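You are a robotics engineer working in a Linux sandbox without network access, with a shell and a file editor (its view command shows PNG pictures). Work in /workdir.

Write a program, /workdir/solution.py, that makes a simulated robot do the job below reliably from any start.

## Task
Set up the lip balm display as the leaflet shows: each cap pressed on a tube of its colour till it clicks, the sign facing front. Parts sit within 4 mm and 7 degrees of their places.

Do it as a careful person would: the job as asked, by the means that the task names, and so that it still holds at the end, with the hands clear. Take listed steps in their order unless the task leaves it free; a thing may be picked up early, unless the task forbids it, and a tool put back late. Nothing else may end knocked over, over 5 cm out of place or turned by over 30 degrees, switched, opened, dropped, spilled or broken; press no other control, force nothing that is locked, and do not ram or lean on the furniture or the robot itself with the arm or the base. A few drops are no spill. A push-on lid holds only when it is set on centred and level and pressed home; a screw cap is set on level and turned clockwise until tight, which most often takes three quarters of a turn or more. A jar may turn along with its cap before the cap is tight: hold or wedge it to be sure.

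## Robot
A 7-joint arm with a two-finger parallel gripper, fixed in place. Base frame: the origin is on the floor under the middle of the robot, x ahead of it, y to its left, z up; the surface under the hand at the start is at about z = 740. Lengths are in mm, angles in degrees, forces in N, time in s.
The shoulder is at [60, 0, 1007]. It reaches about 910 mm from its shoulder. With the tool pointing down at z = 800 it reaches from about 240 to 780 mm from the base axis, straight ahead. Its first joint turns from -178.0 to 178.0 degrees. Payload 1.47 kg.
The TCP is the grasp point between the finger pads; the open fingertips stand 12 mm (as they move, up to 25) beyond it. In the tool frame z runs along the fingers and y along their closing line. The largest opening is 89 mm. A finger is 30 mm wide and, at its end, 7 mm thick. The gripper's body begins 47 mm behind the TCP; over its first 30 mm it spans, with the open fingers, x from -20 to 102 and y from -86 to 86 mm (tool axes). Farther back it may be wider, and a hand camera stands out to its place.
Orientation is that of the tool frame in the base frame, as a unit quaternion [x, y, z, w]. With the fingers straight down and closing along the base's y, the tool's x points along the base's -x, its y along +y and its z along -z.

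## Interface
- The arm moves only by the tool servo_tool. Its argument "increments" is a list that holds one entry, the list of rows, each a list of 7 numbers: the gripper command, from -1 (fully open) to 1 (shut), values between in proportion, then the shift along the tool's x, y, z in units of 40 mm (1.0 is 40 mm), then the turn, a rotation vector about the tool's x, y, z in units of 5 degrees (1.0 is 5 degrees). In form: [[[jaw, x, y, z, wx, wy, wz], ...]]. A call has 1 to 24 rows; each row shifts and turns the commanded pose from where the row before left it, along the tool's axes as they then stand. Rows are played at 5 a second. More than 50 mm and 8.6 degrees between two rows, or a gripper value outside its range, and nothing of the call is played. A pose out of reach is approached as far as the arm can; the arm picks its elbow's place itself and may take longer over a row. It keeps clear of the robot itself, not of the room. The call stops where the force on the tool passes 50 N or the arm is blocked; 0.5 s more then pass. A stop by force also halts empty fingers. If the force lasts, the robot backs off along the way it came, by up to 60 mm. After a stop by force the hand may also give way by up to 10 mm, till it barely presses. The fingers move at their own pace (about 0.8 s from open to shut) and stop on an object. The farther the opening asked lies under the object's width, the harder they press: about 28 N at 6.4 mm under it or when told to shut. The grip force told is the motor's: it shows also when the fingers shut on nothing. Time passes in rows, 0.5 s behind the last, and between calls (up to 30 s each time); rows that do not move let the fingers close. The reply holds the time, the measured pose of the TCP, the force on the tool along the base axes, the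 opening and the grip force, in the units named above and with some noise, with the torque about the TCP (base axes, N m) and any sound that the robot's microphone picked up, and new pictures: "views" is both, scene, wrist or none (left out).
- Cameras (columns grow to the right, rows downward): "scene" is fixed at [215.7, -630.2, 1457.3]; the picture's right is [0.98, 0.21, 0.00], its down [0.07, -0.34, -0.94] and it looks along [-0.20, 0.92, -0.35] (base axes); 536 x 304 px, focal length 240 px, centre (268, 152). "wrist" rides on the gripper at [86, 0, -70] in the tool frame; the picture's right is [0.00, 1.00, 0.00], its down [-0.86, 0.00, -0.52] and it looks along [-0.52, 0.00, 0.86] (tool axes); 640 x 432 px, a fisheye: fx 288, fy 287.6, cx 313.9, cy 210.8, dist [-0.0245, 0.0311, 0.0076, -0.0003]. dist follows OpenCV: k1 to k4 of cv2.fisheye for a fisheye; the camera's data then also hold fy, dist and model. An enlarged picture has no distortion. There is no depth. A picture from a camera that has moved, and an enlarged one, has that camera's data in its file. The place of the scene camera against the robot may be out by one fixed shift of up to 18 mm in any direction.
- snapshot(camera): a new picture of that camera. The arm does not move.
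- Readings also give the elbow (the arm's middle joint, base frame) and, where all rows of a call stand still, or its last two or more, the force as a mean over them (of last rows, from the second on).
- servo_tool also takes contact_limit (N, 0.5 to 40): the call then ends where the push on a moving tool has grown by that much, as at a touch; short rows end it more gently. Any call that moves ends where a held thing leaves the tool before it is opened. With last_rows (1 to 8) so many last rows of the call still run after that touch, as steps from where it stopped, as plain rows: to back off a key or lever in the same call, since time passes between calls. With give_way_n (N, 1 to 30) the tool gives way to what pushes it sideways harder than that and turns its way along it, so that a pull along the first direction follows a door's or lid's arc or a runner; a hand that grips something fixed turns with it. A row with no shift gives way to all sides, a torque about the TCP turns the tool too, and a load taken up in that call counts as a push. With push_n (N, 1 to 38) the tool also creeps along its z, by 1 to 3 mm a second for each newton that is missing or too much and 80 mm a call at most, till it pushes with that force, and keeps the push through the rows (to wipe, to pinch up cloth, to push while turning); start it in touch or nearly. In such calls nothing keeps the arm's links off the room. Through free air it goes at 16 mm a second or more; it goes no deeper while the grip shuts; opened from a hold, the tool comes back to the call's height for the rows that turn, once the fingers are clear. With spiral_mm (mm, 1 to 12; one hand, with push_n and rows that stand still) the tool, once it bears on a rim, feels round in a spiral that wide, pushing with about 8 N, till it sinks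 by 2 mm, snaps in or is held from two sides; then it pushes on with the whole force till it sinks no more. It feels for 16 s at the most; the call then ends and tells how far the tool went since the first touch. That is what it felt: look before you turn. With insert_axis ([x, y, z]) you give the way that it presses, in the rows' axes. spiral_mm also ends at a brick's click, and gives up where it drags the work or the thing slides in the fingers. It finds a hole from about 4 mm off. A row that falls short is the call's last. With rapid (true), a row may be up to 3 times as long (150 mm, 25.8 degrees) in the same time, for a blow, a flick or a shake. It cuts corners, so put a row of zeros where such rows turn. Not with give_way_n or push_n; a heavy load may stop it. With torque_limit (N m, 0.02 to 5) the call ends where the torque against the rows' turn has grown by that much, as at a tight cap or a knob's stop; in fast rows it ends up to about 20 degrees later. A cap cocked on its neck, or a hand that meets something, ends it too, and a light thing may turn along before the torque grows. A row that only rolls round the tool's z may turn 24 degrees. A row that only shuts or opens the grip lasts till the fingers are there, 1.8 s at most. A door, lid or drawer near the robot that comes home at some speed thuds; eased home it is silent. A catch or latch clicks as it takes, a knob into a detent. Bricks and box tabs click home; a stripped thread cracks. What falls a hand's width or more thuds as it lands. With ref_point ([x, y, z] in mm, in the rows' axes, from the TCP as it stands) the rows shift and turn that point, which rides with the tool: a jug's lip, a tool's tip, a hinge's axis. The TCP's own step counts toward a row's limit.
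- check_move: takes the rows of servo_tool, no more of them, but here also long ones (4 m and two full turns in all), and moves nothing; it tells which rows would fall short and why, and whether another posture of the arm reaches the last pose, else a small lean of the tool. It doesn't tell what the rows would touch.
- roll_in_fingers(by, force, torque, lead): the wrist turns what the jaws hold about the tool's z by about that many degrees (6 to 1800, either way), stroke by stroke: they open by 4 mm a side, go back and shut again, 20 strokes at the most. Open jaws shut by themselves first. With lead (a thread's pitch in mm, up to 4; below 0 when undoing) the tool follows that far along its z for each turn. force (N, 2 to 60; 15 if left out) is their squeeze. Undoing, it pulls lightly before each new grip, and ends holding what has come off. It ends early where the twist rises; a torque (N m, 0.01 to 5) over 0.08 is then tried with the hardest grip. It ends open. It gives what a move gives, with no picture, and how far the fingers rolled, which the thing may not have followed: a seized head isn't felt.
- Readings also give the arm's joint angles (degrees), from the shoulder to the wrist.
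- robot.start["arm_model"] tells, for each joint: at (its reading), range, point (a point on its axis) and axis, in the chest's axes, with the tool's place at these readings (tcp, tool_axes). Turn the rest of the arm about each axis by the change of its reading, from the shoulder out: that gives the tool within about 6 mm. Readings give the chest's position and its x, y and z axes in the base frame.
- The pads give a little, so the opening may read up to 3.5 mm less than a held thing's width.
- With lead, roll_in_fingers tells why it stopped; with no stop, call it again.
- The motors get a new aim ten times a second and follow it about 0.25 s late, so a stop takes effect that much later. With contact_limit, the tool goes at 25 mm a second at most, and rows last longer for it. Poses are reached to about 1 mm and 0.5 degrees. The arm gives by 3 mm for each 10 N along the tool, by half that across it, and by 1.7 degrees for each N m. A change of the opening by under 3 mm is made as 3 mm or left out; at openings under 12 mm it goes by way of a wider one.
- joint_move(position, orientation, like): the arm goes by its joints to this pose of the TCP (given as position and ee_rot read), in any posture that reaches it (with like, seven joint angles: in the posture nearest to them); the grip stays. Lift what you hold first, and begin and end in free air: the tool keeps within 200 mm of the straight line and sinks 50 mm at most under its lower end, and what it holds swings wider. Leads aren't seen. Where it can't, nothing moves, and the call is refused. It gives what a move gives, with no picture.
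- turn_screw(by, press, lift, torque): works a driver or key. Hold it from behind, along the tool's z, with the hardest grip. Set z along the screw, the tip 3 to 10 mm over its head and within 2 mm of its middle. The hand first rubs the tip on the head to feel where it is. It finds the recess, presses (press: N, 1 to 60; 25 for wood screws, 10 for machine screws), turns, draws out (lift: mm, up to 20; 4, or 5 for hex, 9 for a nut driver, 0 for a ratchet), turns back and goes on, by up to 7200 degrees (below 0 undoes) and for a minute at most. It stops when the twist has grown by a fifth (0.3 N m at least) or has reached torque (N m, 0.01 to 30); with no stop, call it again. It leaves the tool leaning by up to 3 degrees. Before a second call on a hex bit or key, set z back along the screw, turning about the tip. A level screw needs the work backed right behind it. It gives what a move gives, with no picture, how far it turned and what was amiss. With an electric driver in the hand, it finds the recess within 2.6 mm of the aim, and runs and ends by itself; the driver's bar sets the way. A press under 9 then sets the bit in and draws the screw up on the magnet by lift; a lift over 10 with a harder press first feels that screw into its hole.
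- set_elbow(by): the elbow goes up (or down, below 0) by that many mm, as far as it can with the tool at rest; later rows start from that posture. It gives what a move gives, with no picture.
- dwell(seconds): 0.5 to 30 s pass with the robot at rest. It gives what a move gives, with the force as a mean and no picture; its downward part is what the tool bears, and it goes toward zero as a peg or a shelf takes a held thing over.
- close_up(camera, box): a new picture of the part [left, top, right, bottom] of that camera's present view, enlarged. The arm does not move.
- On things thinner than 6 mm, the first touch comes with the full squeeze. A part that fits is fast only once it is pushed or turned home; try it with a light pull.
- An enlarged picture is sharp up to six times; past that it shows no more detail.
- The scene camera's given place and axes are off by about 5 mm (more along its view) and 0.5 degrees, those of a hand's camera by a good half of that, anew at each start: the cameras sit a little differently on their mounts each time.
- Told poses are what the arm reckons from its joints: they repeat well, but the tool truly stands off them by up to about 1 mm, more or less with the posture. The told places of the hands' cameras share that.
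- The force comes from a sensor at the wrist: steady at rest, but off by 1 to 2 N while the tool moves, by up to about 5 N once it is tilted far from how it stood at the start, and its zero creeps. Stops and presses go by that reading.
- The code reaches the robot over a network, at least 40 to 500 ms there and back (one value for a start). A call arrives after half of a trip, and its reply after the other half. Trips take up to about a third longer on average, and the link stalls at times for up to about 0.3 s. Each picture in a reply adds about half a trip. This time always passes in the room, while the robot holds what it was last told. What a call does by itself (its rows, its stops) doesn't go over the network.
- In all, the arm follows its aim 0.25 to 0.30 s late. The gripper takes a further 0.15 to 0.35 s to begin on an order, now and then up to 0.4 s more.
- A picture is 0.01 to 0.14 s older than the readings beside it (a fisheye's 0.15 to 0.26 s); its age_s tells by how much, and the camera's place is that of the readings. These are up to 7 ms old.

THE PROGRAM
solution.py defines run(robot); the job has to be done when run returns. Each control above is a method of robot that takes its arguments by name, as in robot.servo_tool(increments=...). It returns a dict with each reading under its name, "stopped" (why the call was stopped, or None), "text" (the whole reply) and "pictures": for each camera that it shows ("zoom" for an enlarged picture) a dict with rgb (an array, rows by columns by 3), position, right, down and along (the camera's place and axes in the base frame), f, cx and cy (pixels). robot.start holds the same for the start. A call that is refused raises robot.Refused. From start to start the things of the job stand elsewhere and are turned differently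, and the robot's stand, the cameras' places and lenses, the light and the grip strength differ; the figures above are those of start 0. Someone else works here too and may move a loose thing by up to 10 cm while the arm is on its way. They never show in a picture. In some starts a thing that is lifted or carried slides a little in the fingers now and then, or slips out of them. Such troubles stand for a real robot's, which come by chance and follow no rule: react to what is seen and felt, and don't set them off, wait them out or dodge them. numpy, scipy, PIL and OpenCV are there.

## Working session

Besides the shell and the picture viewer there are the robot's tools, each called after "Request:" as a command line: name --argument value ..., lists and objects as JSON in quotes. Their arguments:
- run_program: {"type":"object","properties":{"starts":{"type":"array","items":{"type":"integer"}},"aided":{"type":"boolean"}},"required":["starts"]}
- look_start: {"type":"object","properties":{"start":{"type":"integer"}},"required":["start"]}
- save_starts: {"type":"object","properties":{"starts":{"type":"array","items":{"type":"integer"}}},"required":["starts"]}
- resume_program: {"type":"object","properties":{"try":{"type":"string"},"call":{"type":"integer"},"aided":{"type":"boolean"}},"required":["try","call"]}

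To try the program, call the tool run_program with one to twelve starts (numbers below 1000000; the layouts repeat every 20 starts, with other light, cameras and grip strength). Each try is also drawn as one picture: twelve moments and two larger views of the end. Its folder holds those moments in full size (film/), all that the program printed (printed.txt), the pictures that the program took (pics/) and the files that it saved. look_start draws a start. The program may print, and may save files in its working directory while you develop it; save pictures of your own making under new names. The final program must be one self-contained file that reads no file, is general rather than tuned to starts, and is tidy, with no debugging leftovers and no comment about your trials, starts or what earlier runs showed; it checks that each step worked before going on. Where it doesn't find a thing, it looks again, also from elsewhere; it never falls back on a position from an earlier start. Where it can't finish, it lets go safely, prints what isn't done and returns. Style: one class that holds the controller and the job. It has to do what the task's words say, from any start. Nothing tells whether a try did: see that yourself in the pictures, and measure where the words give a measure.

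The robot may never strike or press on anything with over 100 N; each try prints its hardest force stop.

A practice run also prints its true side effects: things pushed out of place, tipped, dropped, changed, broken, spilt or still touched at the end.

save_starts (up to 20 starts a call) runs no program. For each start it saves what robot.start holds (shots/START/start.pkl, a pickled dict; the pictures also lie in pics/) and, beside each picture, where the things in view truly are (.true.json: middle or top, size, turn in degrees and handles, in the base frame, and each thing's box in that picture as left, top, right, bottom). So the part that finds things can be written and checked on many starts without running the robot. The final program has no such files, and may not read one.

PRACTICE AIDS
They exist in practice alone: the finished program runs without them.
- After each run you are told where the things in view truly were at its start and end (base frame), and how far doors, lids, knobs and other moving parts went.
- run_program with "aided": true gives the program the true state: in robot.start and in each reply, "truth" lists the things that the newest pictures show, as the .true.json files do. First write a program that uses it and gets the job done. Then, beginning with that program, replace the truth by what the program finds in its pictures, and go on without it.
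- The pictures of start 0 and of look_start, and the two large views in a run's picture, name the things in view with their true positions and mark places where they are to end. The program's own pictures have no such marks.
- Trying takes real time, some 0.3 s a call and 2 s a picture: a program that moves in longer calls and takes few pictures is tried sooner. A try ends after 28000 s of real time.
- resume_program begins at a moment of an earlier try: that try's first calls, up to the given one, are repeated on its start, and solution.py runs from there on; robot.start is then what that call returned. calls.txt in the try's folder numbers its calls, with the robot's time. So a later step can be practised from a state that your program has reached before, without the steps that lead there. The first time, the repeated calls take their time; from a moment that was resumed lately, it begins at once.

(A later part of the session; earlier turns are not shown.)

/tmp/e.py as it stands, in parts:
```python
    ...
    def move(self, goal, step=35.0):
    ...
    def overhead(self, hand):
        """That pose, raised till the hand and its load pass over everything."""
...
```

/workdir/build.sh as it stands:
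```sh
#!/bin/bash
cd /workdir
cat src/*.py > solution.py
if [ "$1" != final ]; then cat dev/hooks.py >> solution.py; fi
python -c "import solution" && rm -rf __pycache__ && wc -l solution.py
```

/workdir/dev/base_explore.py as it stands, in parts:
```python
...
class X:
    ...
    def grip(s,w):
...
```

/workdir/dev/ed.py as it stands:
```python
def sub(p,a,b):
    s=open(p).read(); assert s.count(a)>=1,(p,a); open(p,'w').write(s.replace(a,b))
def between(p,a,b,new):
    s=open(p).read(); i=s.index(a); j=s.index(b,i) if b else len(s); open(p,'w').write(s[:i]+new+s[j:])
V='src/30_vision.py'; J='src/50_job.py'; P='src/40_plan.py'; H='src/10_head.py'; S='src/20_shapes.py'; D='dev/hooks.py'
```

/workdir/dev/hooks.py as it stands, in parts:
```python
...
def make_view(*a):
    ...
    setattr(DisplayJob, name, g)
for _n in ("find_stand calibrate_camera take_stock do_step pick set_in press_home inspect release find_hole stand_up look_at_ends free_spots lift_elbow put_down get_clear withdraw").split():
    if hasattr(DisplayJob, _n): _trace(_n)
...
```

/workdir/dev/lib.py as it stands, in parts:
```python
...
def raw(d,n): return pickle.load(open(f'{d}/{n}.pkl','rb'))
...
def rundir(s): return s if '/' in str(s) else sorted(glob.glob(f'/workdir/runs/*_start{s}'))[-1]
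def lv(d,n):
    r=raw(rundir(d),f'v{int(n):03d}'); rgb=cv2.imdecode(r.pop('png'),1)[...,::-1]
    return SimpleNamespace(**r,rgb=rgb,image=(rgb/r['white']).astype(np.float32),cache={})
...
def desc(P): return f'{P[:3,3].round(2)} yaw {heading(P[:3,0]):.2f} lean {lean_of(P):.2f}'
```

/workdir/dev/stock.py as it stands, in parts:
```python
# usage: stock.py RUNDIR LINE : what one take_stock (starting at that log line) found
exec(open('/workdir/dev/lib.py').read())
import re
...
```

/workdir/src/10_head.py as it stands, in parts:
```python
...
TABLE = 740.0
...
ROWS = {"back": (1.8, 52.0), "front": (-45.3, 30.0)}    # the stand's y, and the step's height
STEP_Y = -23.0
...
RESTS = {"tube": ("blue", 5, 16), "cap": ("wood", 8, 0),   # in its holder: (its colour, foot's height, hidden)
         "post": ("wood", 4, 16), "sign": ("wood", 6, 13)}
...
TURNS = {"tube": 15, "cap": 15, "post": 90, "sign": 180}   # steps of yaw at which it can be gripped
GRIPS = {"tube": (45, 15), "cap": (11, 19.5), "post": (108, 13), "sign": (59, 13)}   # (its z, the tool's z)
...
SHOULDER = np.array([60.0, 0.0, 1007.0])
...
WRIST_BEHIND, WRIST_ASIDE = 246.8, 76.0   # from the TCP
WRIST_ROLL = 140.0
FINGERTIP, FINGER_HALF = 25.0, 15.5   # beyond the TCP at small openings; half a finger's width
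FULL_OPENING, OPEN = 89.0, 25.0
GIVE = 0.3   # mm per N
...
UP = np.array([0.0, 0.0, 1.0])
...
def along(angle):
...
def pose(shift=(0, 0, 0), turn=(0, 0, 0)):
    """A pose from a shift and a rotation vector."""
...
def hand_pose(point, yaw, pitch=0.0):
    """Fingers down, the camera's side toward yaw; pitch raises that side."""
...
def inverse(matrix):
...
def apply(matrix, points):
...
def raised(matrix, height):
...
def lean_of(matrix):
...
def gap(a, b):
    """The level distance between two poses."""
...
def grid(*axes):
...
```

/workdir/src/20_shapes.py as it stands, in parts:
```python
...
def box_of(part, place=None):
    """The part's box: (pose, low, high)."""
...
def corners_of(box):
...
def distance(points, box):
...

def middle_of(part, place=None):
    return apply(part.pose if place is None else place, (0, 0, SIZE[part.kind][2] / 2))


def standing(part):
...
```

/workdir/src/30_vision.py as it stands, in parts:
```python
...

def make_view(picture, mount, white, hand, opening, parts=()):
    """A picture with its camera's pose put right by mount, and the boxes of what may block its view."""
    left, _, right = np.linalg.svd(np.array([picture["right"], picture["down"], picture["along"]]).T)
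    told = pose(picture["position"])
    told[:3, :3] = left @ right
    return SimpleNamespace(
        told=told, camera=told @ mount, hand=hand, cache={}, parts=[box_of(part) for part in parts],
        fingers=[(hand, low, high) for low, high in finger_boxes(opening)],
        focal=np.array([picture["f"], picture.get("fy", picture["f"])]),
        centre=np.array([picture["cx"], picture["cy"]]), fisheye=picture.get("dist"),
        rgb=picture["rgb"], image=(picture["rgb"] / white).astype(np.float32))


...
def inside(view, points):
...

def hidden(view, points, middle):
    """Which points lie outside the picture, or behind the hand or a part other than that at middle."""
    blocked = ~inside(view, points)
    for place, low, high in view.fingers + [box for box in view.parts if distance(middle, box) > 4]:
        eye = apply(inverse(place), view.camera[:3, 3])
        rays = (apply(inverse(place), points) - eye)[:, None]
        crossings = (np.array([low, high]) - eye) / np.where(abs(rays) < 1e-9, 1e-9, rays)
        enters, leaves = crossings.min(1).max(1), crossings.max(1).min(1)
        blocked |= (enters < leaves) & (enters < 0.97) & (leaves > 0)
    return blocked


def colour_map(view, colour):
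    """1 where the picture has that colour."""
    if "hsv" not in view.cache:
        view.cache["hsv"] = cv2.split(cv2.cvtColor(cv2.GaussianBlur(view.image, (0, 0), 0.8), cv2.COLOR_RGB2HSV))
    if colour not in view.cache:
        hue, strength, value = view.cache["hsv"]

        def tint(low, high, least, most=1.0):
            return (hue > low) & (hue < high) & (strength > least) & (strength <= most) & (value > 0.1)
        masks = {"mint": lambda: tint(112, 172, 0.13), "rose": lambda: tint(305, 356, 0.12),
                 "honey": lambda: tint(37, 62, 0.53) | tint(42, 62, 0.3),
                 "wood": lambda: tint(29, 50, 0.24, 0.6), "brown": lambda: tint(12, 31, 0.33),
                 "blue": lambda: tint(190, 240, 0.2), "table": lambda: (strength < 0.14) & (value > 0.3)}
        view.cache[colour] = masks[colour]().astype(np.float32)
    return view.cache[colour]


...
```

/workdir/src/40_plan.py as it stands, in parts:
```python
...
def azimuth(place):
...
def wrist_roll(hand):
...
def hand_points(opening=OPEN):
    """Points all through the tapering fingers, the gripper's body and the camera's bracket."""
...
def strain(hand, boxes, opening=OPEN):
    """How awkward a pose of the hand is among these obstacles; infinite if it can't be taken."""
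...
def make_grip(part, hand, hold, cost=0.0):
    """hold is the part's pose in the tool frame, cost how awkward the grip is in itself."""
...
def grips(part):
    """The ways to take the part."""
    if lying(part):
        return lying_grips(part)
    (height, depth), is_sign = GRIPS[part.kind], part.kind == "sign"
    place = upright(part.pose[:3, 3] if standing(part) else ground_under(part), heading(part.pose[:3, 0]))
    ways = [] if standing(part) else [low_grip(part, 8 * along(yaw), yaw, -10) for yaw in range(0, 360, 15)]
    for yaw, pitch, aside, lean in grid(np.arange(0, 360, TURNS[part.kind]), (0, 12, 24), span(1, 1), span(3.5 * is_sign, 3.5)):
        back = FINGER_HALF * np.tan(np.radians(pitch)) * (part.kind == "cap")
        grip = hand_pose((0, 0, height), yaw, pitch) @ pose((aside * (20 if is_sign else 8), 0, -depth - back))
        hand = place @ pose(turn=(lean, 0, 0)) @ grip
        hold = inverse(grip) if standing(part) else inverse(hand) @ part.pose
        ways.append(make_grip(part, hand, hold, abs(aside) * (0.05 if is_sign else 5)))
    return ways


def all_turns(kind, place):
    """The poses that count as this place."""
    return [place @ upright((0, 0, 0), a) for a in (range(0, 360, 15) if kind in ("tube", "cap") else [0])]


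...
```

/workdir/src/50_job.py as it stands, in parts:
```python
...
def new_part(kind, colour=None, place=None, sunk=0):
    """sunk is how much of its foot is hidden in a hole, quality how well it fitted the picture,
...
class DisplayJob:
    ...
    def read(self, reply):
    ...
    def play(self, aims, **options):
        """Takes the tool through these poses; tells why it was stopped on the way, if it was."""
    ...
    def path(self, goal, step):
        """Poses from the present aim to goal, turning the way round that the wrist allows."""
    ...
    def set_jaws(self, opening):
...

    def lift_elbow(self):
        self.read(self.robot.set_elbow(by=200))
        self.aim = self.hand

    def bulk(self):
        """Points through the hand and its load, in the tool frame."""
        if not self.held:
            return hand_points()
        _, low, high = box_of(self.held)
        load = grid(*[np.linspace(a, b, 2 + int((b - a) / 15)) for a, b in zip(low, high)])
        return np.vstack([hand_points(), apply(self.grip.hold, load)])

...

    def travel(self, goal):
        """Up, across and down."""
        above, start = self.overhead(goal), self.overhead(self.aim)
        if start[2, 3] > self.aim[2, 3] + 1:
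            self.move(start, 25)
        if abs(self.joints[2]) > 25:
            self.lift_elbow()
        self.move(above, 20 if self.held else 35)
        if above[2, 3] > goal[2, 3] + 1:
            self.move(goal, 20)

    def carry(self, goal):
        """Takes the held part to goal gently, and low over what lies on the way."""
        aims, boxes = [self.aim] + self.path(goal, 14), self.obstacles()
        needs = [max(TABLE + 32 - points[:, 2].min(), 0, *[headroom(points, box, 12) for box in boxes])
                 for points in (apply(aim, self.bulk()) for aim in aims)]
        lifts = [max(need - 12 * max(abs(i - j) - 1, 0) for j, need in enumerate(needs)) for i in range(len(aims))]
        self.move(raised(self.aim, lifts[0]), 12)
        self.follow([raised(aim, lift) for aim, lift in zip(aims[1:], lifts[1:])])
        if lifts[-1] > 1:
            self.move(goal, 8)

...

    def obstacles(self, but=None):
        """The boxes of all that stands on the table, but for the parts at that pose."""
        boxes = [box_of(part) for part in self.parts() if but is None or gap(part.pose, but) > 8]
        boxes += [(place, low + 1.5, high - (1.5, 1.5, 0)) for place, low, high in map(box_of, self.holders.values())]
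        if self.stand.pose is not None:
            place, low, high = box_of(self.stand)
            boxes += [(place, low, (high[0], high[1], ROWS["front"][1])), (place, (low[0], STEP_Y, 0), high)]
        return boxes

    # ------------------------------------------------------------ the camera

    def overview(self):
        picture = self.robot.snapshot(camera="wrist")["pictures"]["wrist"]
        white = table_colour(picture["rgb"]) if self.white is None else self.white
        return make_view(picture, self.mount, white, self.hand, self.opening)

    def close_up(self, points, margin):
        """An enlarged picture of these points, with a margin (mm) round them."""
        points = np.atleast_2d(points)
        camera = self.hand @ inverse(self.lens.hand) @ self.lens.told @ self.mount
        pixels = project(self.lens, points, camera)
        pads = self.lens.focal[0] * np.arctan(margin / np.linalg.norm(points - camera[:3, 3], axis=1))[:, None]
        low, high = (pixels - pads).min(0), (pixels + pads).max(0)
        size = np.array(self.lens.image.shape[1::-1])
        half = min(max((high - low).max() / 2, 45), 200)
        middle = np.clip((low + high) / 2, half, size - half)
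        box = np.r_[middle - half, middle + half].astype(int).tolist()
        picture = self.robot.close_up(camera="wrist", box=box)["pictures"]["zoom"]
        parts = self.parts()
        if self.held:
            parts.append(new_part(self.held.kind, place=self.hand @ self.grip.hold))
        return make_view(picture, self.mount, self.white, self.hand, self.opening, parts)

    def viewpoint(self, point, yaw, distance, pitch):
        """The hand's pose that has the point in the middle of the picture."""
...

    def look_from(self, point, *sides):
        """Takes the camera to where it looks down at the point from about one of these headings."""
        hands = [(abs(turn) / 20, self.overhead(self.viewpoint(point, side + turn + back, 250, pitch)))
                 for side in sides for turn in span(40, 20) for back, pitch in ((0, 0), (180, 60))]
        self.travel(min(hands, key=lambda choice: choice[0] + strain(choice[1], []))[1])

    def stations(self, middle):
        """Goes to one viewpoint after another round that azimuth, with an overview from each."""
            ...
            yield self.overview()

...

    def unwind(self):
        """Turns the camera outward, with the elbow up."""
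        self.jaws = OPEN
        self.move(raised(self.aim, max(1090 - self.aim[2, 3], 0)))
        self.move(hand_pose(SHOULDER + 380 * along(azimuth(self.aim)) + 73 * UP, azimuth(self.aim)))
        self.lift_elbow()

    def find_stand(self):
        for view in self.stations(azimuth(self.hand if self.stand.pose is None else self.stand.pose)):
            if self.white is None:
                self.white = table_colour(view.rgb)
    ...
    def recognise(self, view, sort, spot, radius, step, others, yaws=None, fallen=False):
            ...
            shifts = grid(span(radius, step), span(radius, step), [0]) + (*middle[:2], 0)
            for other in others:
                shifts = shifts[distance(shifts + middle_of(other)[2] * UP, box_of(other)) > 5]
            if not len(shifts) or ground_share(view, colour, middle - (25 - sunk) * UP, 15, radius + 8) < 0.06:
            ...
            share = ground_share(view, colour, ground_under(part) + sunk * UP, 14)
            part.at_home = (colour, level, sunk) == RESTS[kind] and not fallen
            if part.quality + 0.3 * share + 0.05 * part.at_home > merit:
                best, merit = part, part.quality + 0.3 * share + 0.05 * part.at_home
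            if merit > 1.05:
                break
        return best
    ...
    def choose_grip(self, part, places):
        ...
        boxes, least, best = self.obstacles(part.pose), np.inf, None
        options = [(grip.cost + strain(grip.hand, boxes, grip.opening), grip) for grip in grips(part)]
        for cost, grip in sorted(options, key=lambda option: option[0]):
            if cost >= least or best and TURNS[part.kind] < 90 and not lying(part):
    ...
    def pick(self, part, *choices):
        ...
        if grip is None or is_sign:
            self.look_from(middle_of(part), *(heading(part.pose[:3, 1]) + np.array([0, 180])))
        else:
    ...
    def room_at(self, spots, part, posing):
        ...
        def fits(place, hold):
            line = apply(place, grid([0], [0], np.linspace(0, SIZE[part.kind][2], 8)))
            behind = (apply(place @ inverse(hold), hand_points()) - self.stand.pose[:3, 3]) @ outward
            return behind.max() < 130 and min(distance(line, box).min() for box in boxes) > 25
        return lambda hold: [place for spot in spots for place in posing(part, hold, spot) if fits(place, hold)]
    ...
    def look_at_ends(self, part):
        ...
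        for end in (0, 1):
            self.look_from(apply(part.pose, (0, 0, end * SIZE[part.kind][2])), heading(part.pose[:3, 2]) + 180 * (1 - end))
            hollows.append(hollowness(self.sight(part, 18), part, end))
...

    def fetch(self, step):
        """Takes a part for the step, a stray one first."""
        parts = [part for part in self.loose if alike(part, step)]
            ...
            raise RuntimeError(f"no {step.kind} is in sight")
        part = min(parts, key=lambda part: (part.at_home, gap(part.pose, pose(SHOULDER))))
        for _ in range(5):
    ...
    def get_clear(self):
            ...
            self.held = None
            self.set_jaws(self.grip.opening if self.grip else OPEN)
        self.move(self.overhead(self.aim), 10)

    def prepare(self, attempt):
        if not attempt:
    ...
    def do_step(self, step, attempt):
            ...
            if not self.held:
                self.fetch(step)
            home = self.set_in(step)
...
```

View /workdir/dev/out.png

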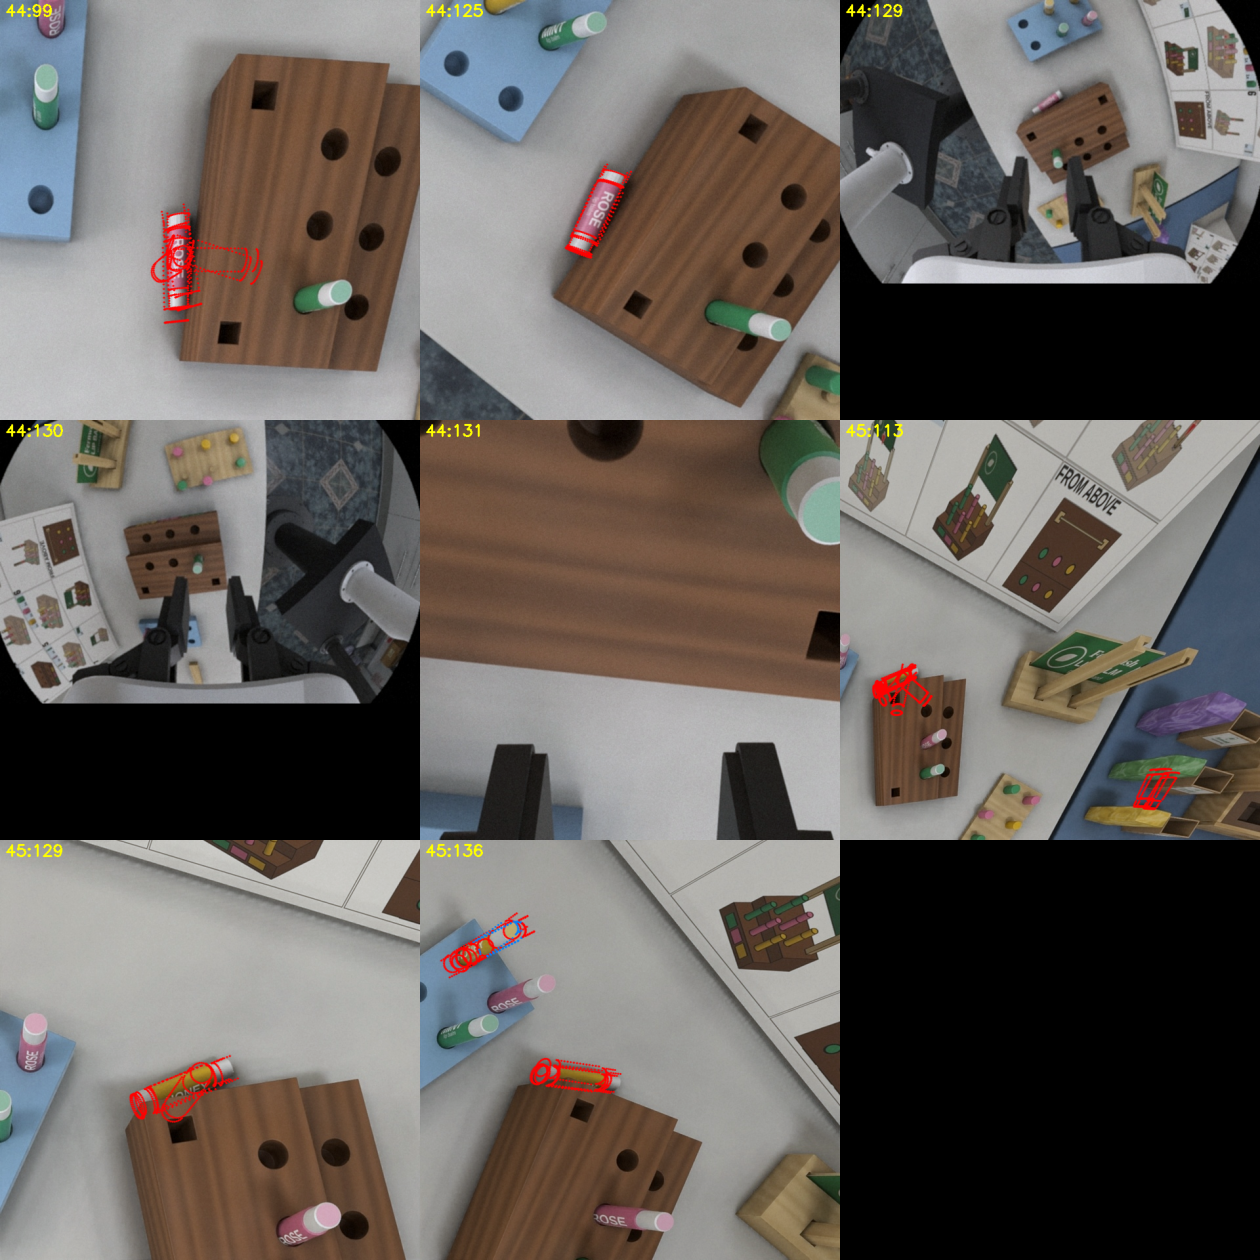

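```bash
cd /workdir && cat > dev/ng.py <<'E'
exec(open('/workdir/dev/lib.py').read())
p,parts,boxes=raw(rundir(sys.argv[1]),'nogrip'); part=SimpleNamespace(**p); print(part.kind,desc(part.pose))
for b in boxes:
    d=distance(middle_of(part),b)
    if d<70: print(round(d,1),b[1],b[2],desc(b[0]))
res=[]
for g in grips(part):
    pts=apply(g.hand,hand_points(g.opening)); 
    pen=[(distance(pts,b)<1).sum() for b in boxes]
    res.append((sum(pen),strain(g.hand,boxes,g.opening),wrist_roll(g.hand),180-lean_of(g.hand),g.cost,[(i,n) for i,n in enumerate(pen) if n]))
for r in sorted(res,key=lambda r:r[:2])[:6]: print(r)
im=np.full((700,700,3),255,np.uint8); c=middle_of(part)
def px(P): return np.round(np.c_[350-(P[:,1]-c[1])*2.5,350-(P[:,0]-c[0])*2.5]).astype(np.int32)
for i,b in enumerate(boxes+[box_of(part)]):
    P=corners_of(b); cv2.polylines(im,[cv2.convexHull(px(P))],True,(0,0,255) if i==len(boxes) else (0,0,0)); cv2.putText(im,f'{i}:{P[:,2].max()-740:.0f}',tuple(px(P).mean(0).astype(int).tolist()),0,0.45,(200,0,0))
cv2.imwrite('dev/out.png',im)
E
python dev/ng.py 48; cp dev/out.png /tmp/a.png; python dev/ng.py 44; python -c "
import cv2,numpy as np
cv2.imwrite('dev/out.png',np.hstack([cv2.imread('/tmp/a.png'),cv2.imread('dev/out.png')]))"
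```

```text
cap [483.44 158.31 740.  ] yaw -3.93 lean 0.00
50.4 [-8.05 -8.05  0.  ] [ 8.05  8.05 18.  ] [541.9  154.52 748.  ] yaw -6.83 lean 0.00
24.1 [-70.5 -43.5   1.5] [70.5 43.5  8. ] [524.96 103.8  740.  ] yaw 46.98 lean 0.00
16.6 [-88. -70.   0.] (np.float64(88.0), np.float64(70.0), 30.0) [419.99 241.91 740.  ] yaw -108.43 lean 0.00
16.6 (np.float64(-88.0), -23.0, 0) [88. 70. 52.] [419.99 241.91 740.  ] yaw -108.43 lean 0.00
(np.int64(0), inf, np.float64(-141.422835167914), np.float64(23.99999999999997), np.float64(0.0), [])
(np.int64(3), inf, np.float64(53.60962636649657), np.float64(0.0), np.float64(5.0), [(14, np.int64(3))])
(np.int64(3), inf, np.float64(38.7906457411778), np.float64(0.0), np.float64(5.0), [(14, np.int64(3))])
(np.int64(5), inf, np.float64(39.17878161186806), np.float64(12.000000000000028), np.float64(5.0), [(17, np.int64(5))])
(np.int64(6), inf, np.float64(24.01324337320358), np.float64(0.0), np.float64(5.0), [(14, np.int64(4)), (17, np.int64(2))])
(np.int64(6), inf, np.float64(-112.68493460656015), np.float64(23.99999999999997), np.float64(5.0), [(14, np.int64(6))])
tube [368.26 390.39 747.65] yaw -126.94 lean 90.00
52.8 [-7.65 -7.65  0.  ] [ 7.65  7.65 62.5 ] [353.51 426.11 745.  ] yaw 2.88 lean 0.00
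57.7 [-7.65 -7.65  0.  ] [ 7.65  7.65 62.5 ] [399.3  323.37 747.65] yaw 58.99 lean 90.00
13.5 [-70.5 -43.5   1.5] [70.5 43.5 20. ] [335.64 439.87 740.  ] yaw 51.73 lean 0.00
(np.int64(0), np.float64(2.0870101163319155), np.float64(87.10474276751262), np.float64(0.0), 4.0, [])
(np.int64(0), np.float64(4.5661584556452945), np.float64(87.47274164006149), np.float64(0.0), 3.5, [])
(np.int64(0), np.float64(8.77463786047273), np.float64(-92.52725835993851), np.float64(0.0), 3.5, [])
(np.int64(0), np.float64(8.77870853865104), np.float64(-92.8952572324874), np.float64(0.0), 4.0, [])
(np.int64(0), np.float64(9.774367856339566), np.float64(-1.545616627572656), np.float64(0.0), 1, [])
(np.int64(0), inf, np.float64(178.45438337242734), np.float64(0.0), 1, [])
```

View /workdir/dev/out.png

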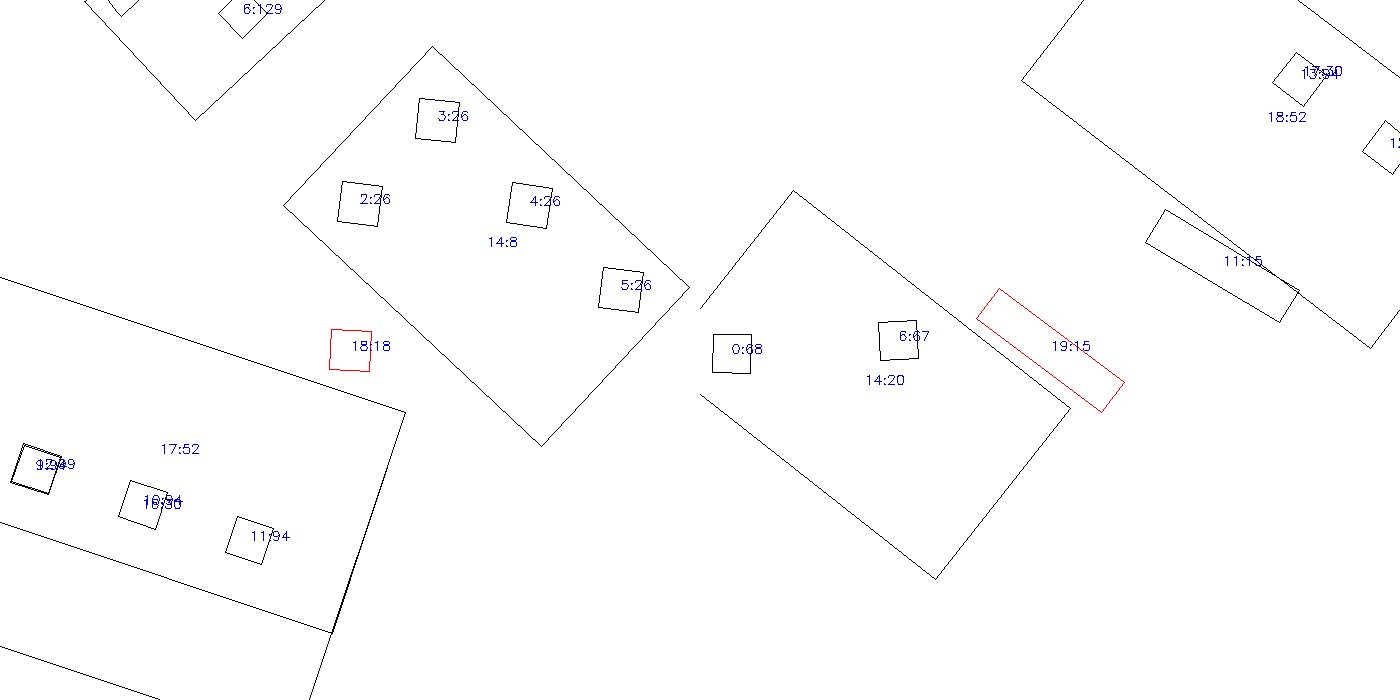

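```bash
cd /workdir && cp -r src /tmp/src_v3 && cat > /tmp/e1.py <<'E'
exec(open('dev/ed.py').read())
# posture
between(J,'    def lift_elbow(self):','    def bulk(self):','''    def unwind(self):
        """Brings the arm, high over the table, to its plain posture: elbow up, camera outward."""
        self.play(self.path(raised(self.aim, max(HIGH - self.aim[2, 3], 0)), 25))
        bearing = azimuth(self.aim)
        goal = hand_pose((SHOULDER + 380 * along(bearing)) * (1, 1, 0) + HIGH * UP, bearing)
        self.read(self.robot.joint_move(position=goal[:3, 3].tolist(), like=[bearing, 0, 0, 100, 0, 80, 0],
                                        orientation=Rotation.from_matrix(goal[:3, :3]).as_quat().tolist()))
        self.aim = self.hand

''')
between(J,'    def unwind(self):\n        """Turns','    def find_stand','')
between(J,'    def travel(self, goal):','    def carry','''    def travel(self, goal):
        """Up, across and down; an arm that has become twisted is first unwound."""
        above, start = self.overhead(goal), self.overhead(self.aim)
        if start[2, 3] > self.aim[2, 3] + 1:
            self.play(self.path(start, 25))
        if abs(self.joints[2]) > 30 or abs(self.joints[4]) > 80 or self.joints[5] < 10 or self.hand[2, 3] < start[2, 3] - 10:
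            self.unwind()
        self.move(above, 20 if self.held else 35)
        if above[2, 3] > goal[2, 3] + 1:
            self.move(goal, 20)

''')
sub(J,'''            self.set_jaws(self.grip.opening if self.grip else OPEN)
        self.move(self.overhead(self.aim), 10)
''','''            self.set_jaws(self.grip.opening if self.grip else OPEN)
        self.play(self.path(self.overhead(self.aim), 10))
        self.unwind()
''')
sub(H,'WRIST_ROLL = 140.0\n','WRIST_ROLL = 140.0\nHIGH = 1090.0   # of the TCP, over the leaflet\n')
# grounds
between(J,'    def obstacles(self, but=None):','    # ------------------------------------------------------------ the camera','''    def steps_of_stand(self):
        if self.stand.pose is None:
            return []
        place, low, high = box_of(self.stand)
        return [(place, low, np.array([*high[:2], ROWS["front"][1]])), (place, np.array([low[0], STEP_Y, 0]), high)]

    def terrain(self):
        """The boxes of the stand and the holders."""
        return self.steps_of_stand() + [(place, low + (1.5, 1.5, 0), high - (1.5, 1.5, 0))
                                        for place, low, high in map(box_of, self.holders.values())]

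    def obstacles(self, but=None):
        """The boxes of all that stands on the table, but for the parts at that pose."""
        return self.terrain() + [box_of(part) for part in self.parts() if but is None or gap(part.pose, but) > 8]

''')
sub(J,'''        parts = self.parts()
        if self.held:
            parts.append(new_part(self.held.kind, place=self.hand @ self.grip.hold))
        return make_view(picture, self.mount, self.white, self.hand, self.opening, parts)
''','''        boxes = self.steps_of_stand() + [box_of(part) for part in self.parts()]
        if self.held:
            boxes.append(box_of(self.held, self.hand @ self.grip.hold))
        return make_view(picture, self.mount, self.white, self.hand, self.opening, boxes)
''')
sub(V,'opening, parts=()):','opening, boxes=()):')
sub(V,'parts=[box_of(part) for part in parts],','boxes=boxes,')
between(V,'def hidden(view, points, middle):','def colour_map','''def hidden(view, points, middle):
    """Which points lie outside the picture, or behind the hand or a thing other than that at middle."""
    boxes = view.fingers + [box for box in view.boxes if distance(middle, box) > 4]
    return ~inside(view, points) | behind(points, boxes, view.camera[:3, 3])


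''')
sub(S,'def middle_of(part, place=None):','''def behind(points, boxes, eye):
    """Which points the boxes hide from the eye."""
    blocked = np.zeros(len(points), bool)
    for place, low, high in boxes:
        start = apply(inverse(place), eye)
        rays = (apply(inverse(place), points) - start)[:, None]
        crossings = (np.array([low, high]) - start) / np.where(abs(rays) < 1e-9, 1e-9, rays)
        enters, leaves = crossings.min(1).max(1), crossings.max(1).min(1)
        blocked |= (enters < leaves) & (enters < 0.97) & (leaves > 0)
    return blocked


def levels_at(points, boxes):
    """How high over the table these upright boxes reach at the points."""
    flat = points * (1, 1, 0) + (TABLE + 1) * UP
    return np.max([(distance(flat, box) == 0) * box[2][2] for box in boxes], 0)


def middle_of(part, place=None):''')
sub(J,'''            for other in others:
                shifts = shifts[distance''','''            at_home = (colour, level, sunk) == RESTS[kind] and not fallen
            if not at_home:
                shifts = shifts[levels_at(shifts, self.terrain()) == level]
            for other in others:
                shifts = shifts[distance''')
sub(J,'''            part.at_home = (colour, level, sunk) == RESTS[kind] and not fallen
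            if part.quality + 0.3 * share + 0.05 * part.at_home > merit:
                best, merit = part, part.quality + 0.3 * share + 0.05 * part.at_home
''','''            part.at_home = at_home
            if part.quality + 0.3 * share + 0.05 * at_home > merit:
                best, merit = part, part.quality + 0.3 * share + 0.05 * at_home
''')
between(J,'    def look_from(self, point, *sides):','    def stations','''    def cover(self, part, hand):
        """How much of the part other things hide from the camera, with the hand there."""
        eye = (hand @ inverse(self.lens.hand) @ self.lens.told)[:3, 3]
        return behind(corners_of(box_of(part)), self.obstacles(part.pose), eye).mean()

    def look_from(self, part, point, *sides):
        """Takes the camera to where it looks down at that point of the part from about one of these headings."""
        hands = [(abs(turn) / 20, self.overhead(self.viewpoint(point, side + turn + back, 250, pitch)))
                 for side in sides for turn in span(60, 20) for back, pitch in ((0, 0), (0, 30), (180, 60))]
        self.travel(min(hands, key=lambda choice: choice[0] + strain(choice[1], []) + 10 * self.cover(part, choice[1]))[1])

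''')
sub(J,'self.look_from(middle_of(part), *','self.look_from(part, middle_of(part), *')
sub(J,'self.look_from(apply(part.pose','self.look_from(part, apply(part.pose')
sub(J,'''            behind = (apply(place @ inverse(hold), hand_points()) - self.stand.pose[:3, 3]) @ outward
            return behind.max() < 130''','''            beyond = (apply(place @ inverse(hold), hand_points()) - self.stand.pose[:3, 3]) @ outward
            return beyond.max() < 130''')
sub(D,'lift_elbow','unwind')
E
python /tmp/e1.py && grep -n "lift_elbow\|view.parts\|\.parts\b" src/* dev/*.py
```

```text
src/50_job.py:169:        return self.terrain() + [box_of(part) for part in self.parts() if but is None or gap(part.pose, but) > 8]
src/50_job.py:190:        boxes = self.steps_of_stand() + [box_of(part) for part in self.parts()]
src/50_job.py:301:                part = self.recognise(view, sort, spot, radius, 2.5, self.parts() + found, fallen=fallen)
src/50_job.py:347:        others = [other for other in self.parts() if other is not part]
dev/hooks.py:69:    if g is None: pickle.dump((vars(part), [vars(p) for p in self.parts()], self.obstacles(part.pose)), open("nogrip.pkl", "wb"))
```

```bash
cd /workdir && cat > /tmp/e2.py <<'E'
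exec(open('dev/ed.py').read())
sub(J,'''"""How much of the part other things hide from the camera, with the hand there."""''','''"""How much of the part the stand hides from the camera, with the hand there."""''')
sub(J,'behind(corners_of(box_of(part)), self.obstacles(part.pose), eye)','behind(corners_of(box_of(part)), self.steps_of_stand(), eye)')
sub(J,'''        options = [(grip.cost + strain(grip.hand, boxes, grip.opening), grip) for grip in grips(part)]
''','''        options = [(grip.cost + strain(grip.hand, boxes, grip.opening) + 12 * self.cover(part, grip.hand), grip)
                   for grip in grips(part)]
''')
between(P,'    for yaw, pitch, aside, lean in grid(','def all_turns','''    for yaw, pitch, aside, lean, higher in grid(np.arange(0, 360, TURNS[part.kind]), (0, 12, 24), span(1, 1),
                                                span(3.5 * is_sign, 3.5), (0, 4.5) if is_cap else [0]):
        back = FINGER_HALF * np.tan(np.radians(pitch)) * is_cap
        grip = hand_pose((0, 0, height + higher), yaw, pitch) @ pose((aside * (20 if is_sign else 8), 0, -depth - back))
        hand = place @ pose(turn=(lean, 0, 0)) @ grip
        hold = inverse(grip) if standing(part) else inverse(hand) @ part.pose
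        ways.append(make_grip(part, hand, hold, abs(aside) * (0.05 if is_sign else 5) + 2 * higher))
    return ways


''')
sub(P,'''    (height, depth), is_sign = GRIPS[part.kind], part.kind == "sign"''','''    (height, depth), is_sign, is_cap = GRIPS[part.kind], part.kind == "sign", part.kind == "cap"''')
sub(J,'''    def fetch(self, step):
        """Takes a part for the step, a stray one first."""''','''    def fetch(self, step, stray_first):
        """Takes a part for the step: the nearest of those astray, or of those in their holders."""''')
sub(J,'key=lambda part: (part.at_home, gap(','key=lambda part: (part.at_home == stray_first, gap(')
sub(J,'self.fetch(step)','self.fetch(step, attempt < 3)')
E
python /tmp/e2.py && sed -i 's/^def lv(d,n):/def lv(d,n):/' dev/lib.py && ./build.sh
```

```text
1495 solution.py
```

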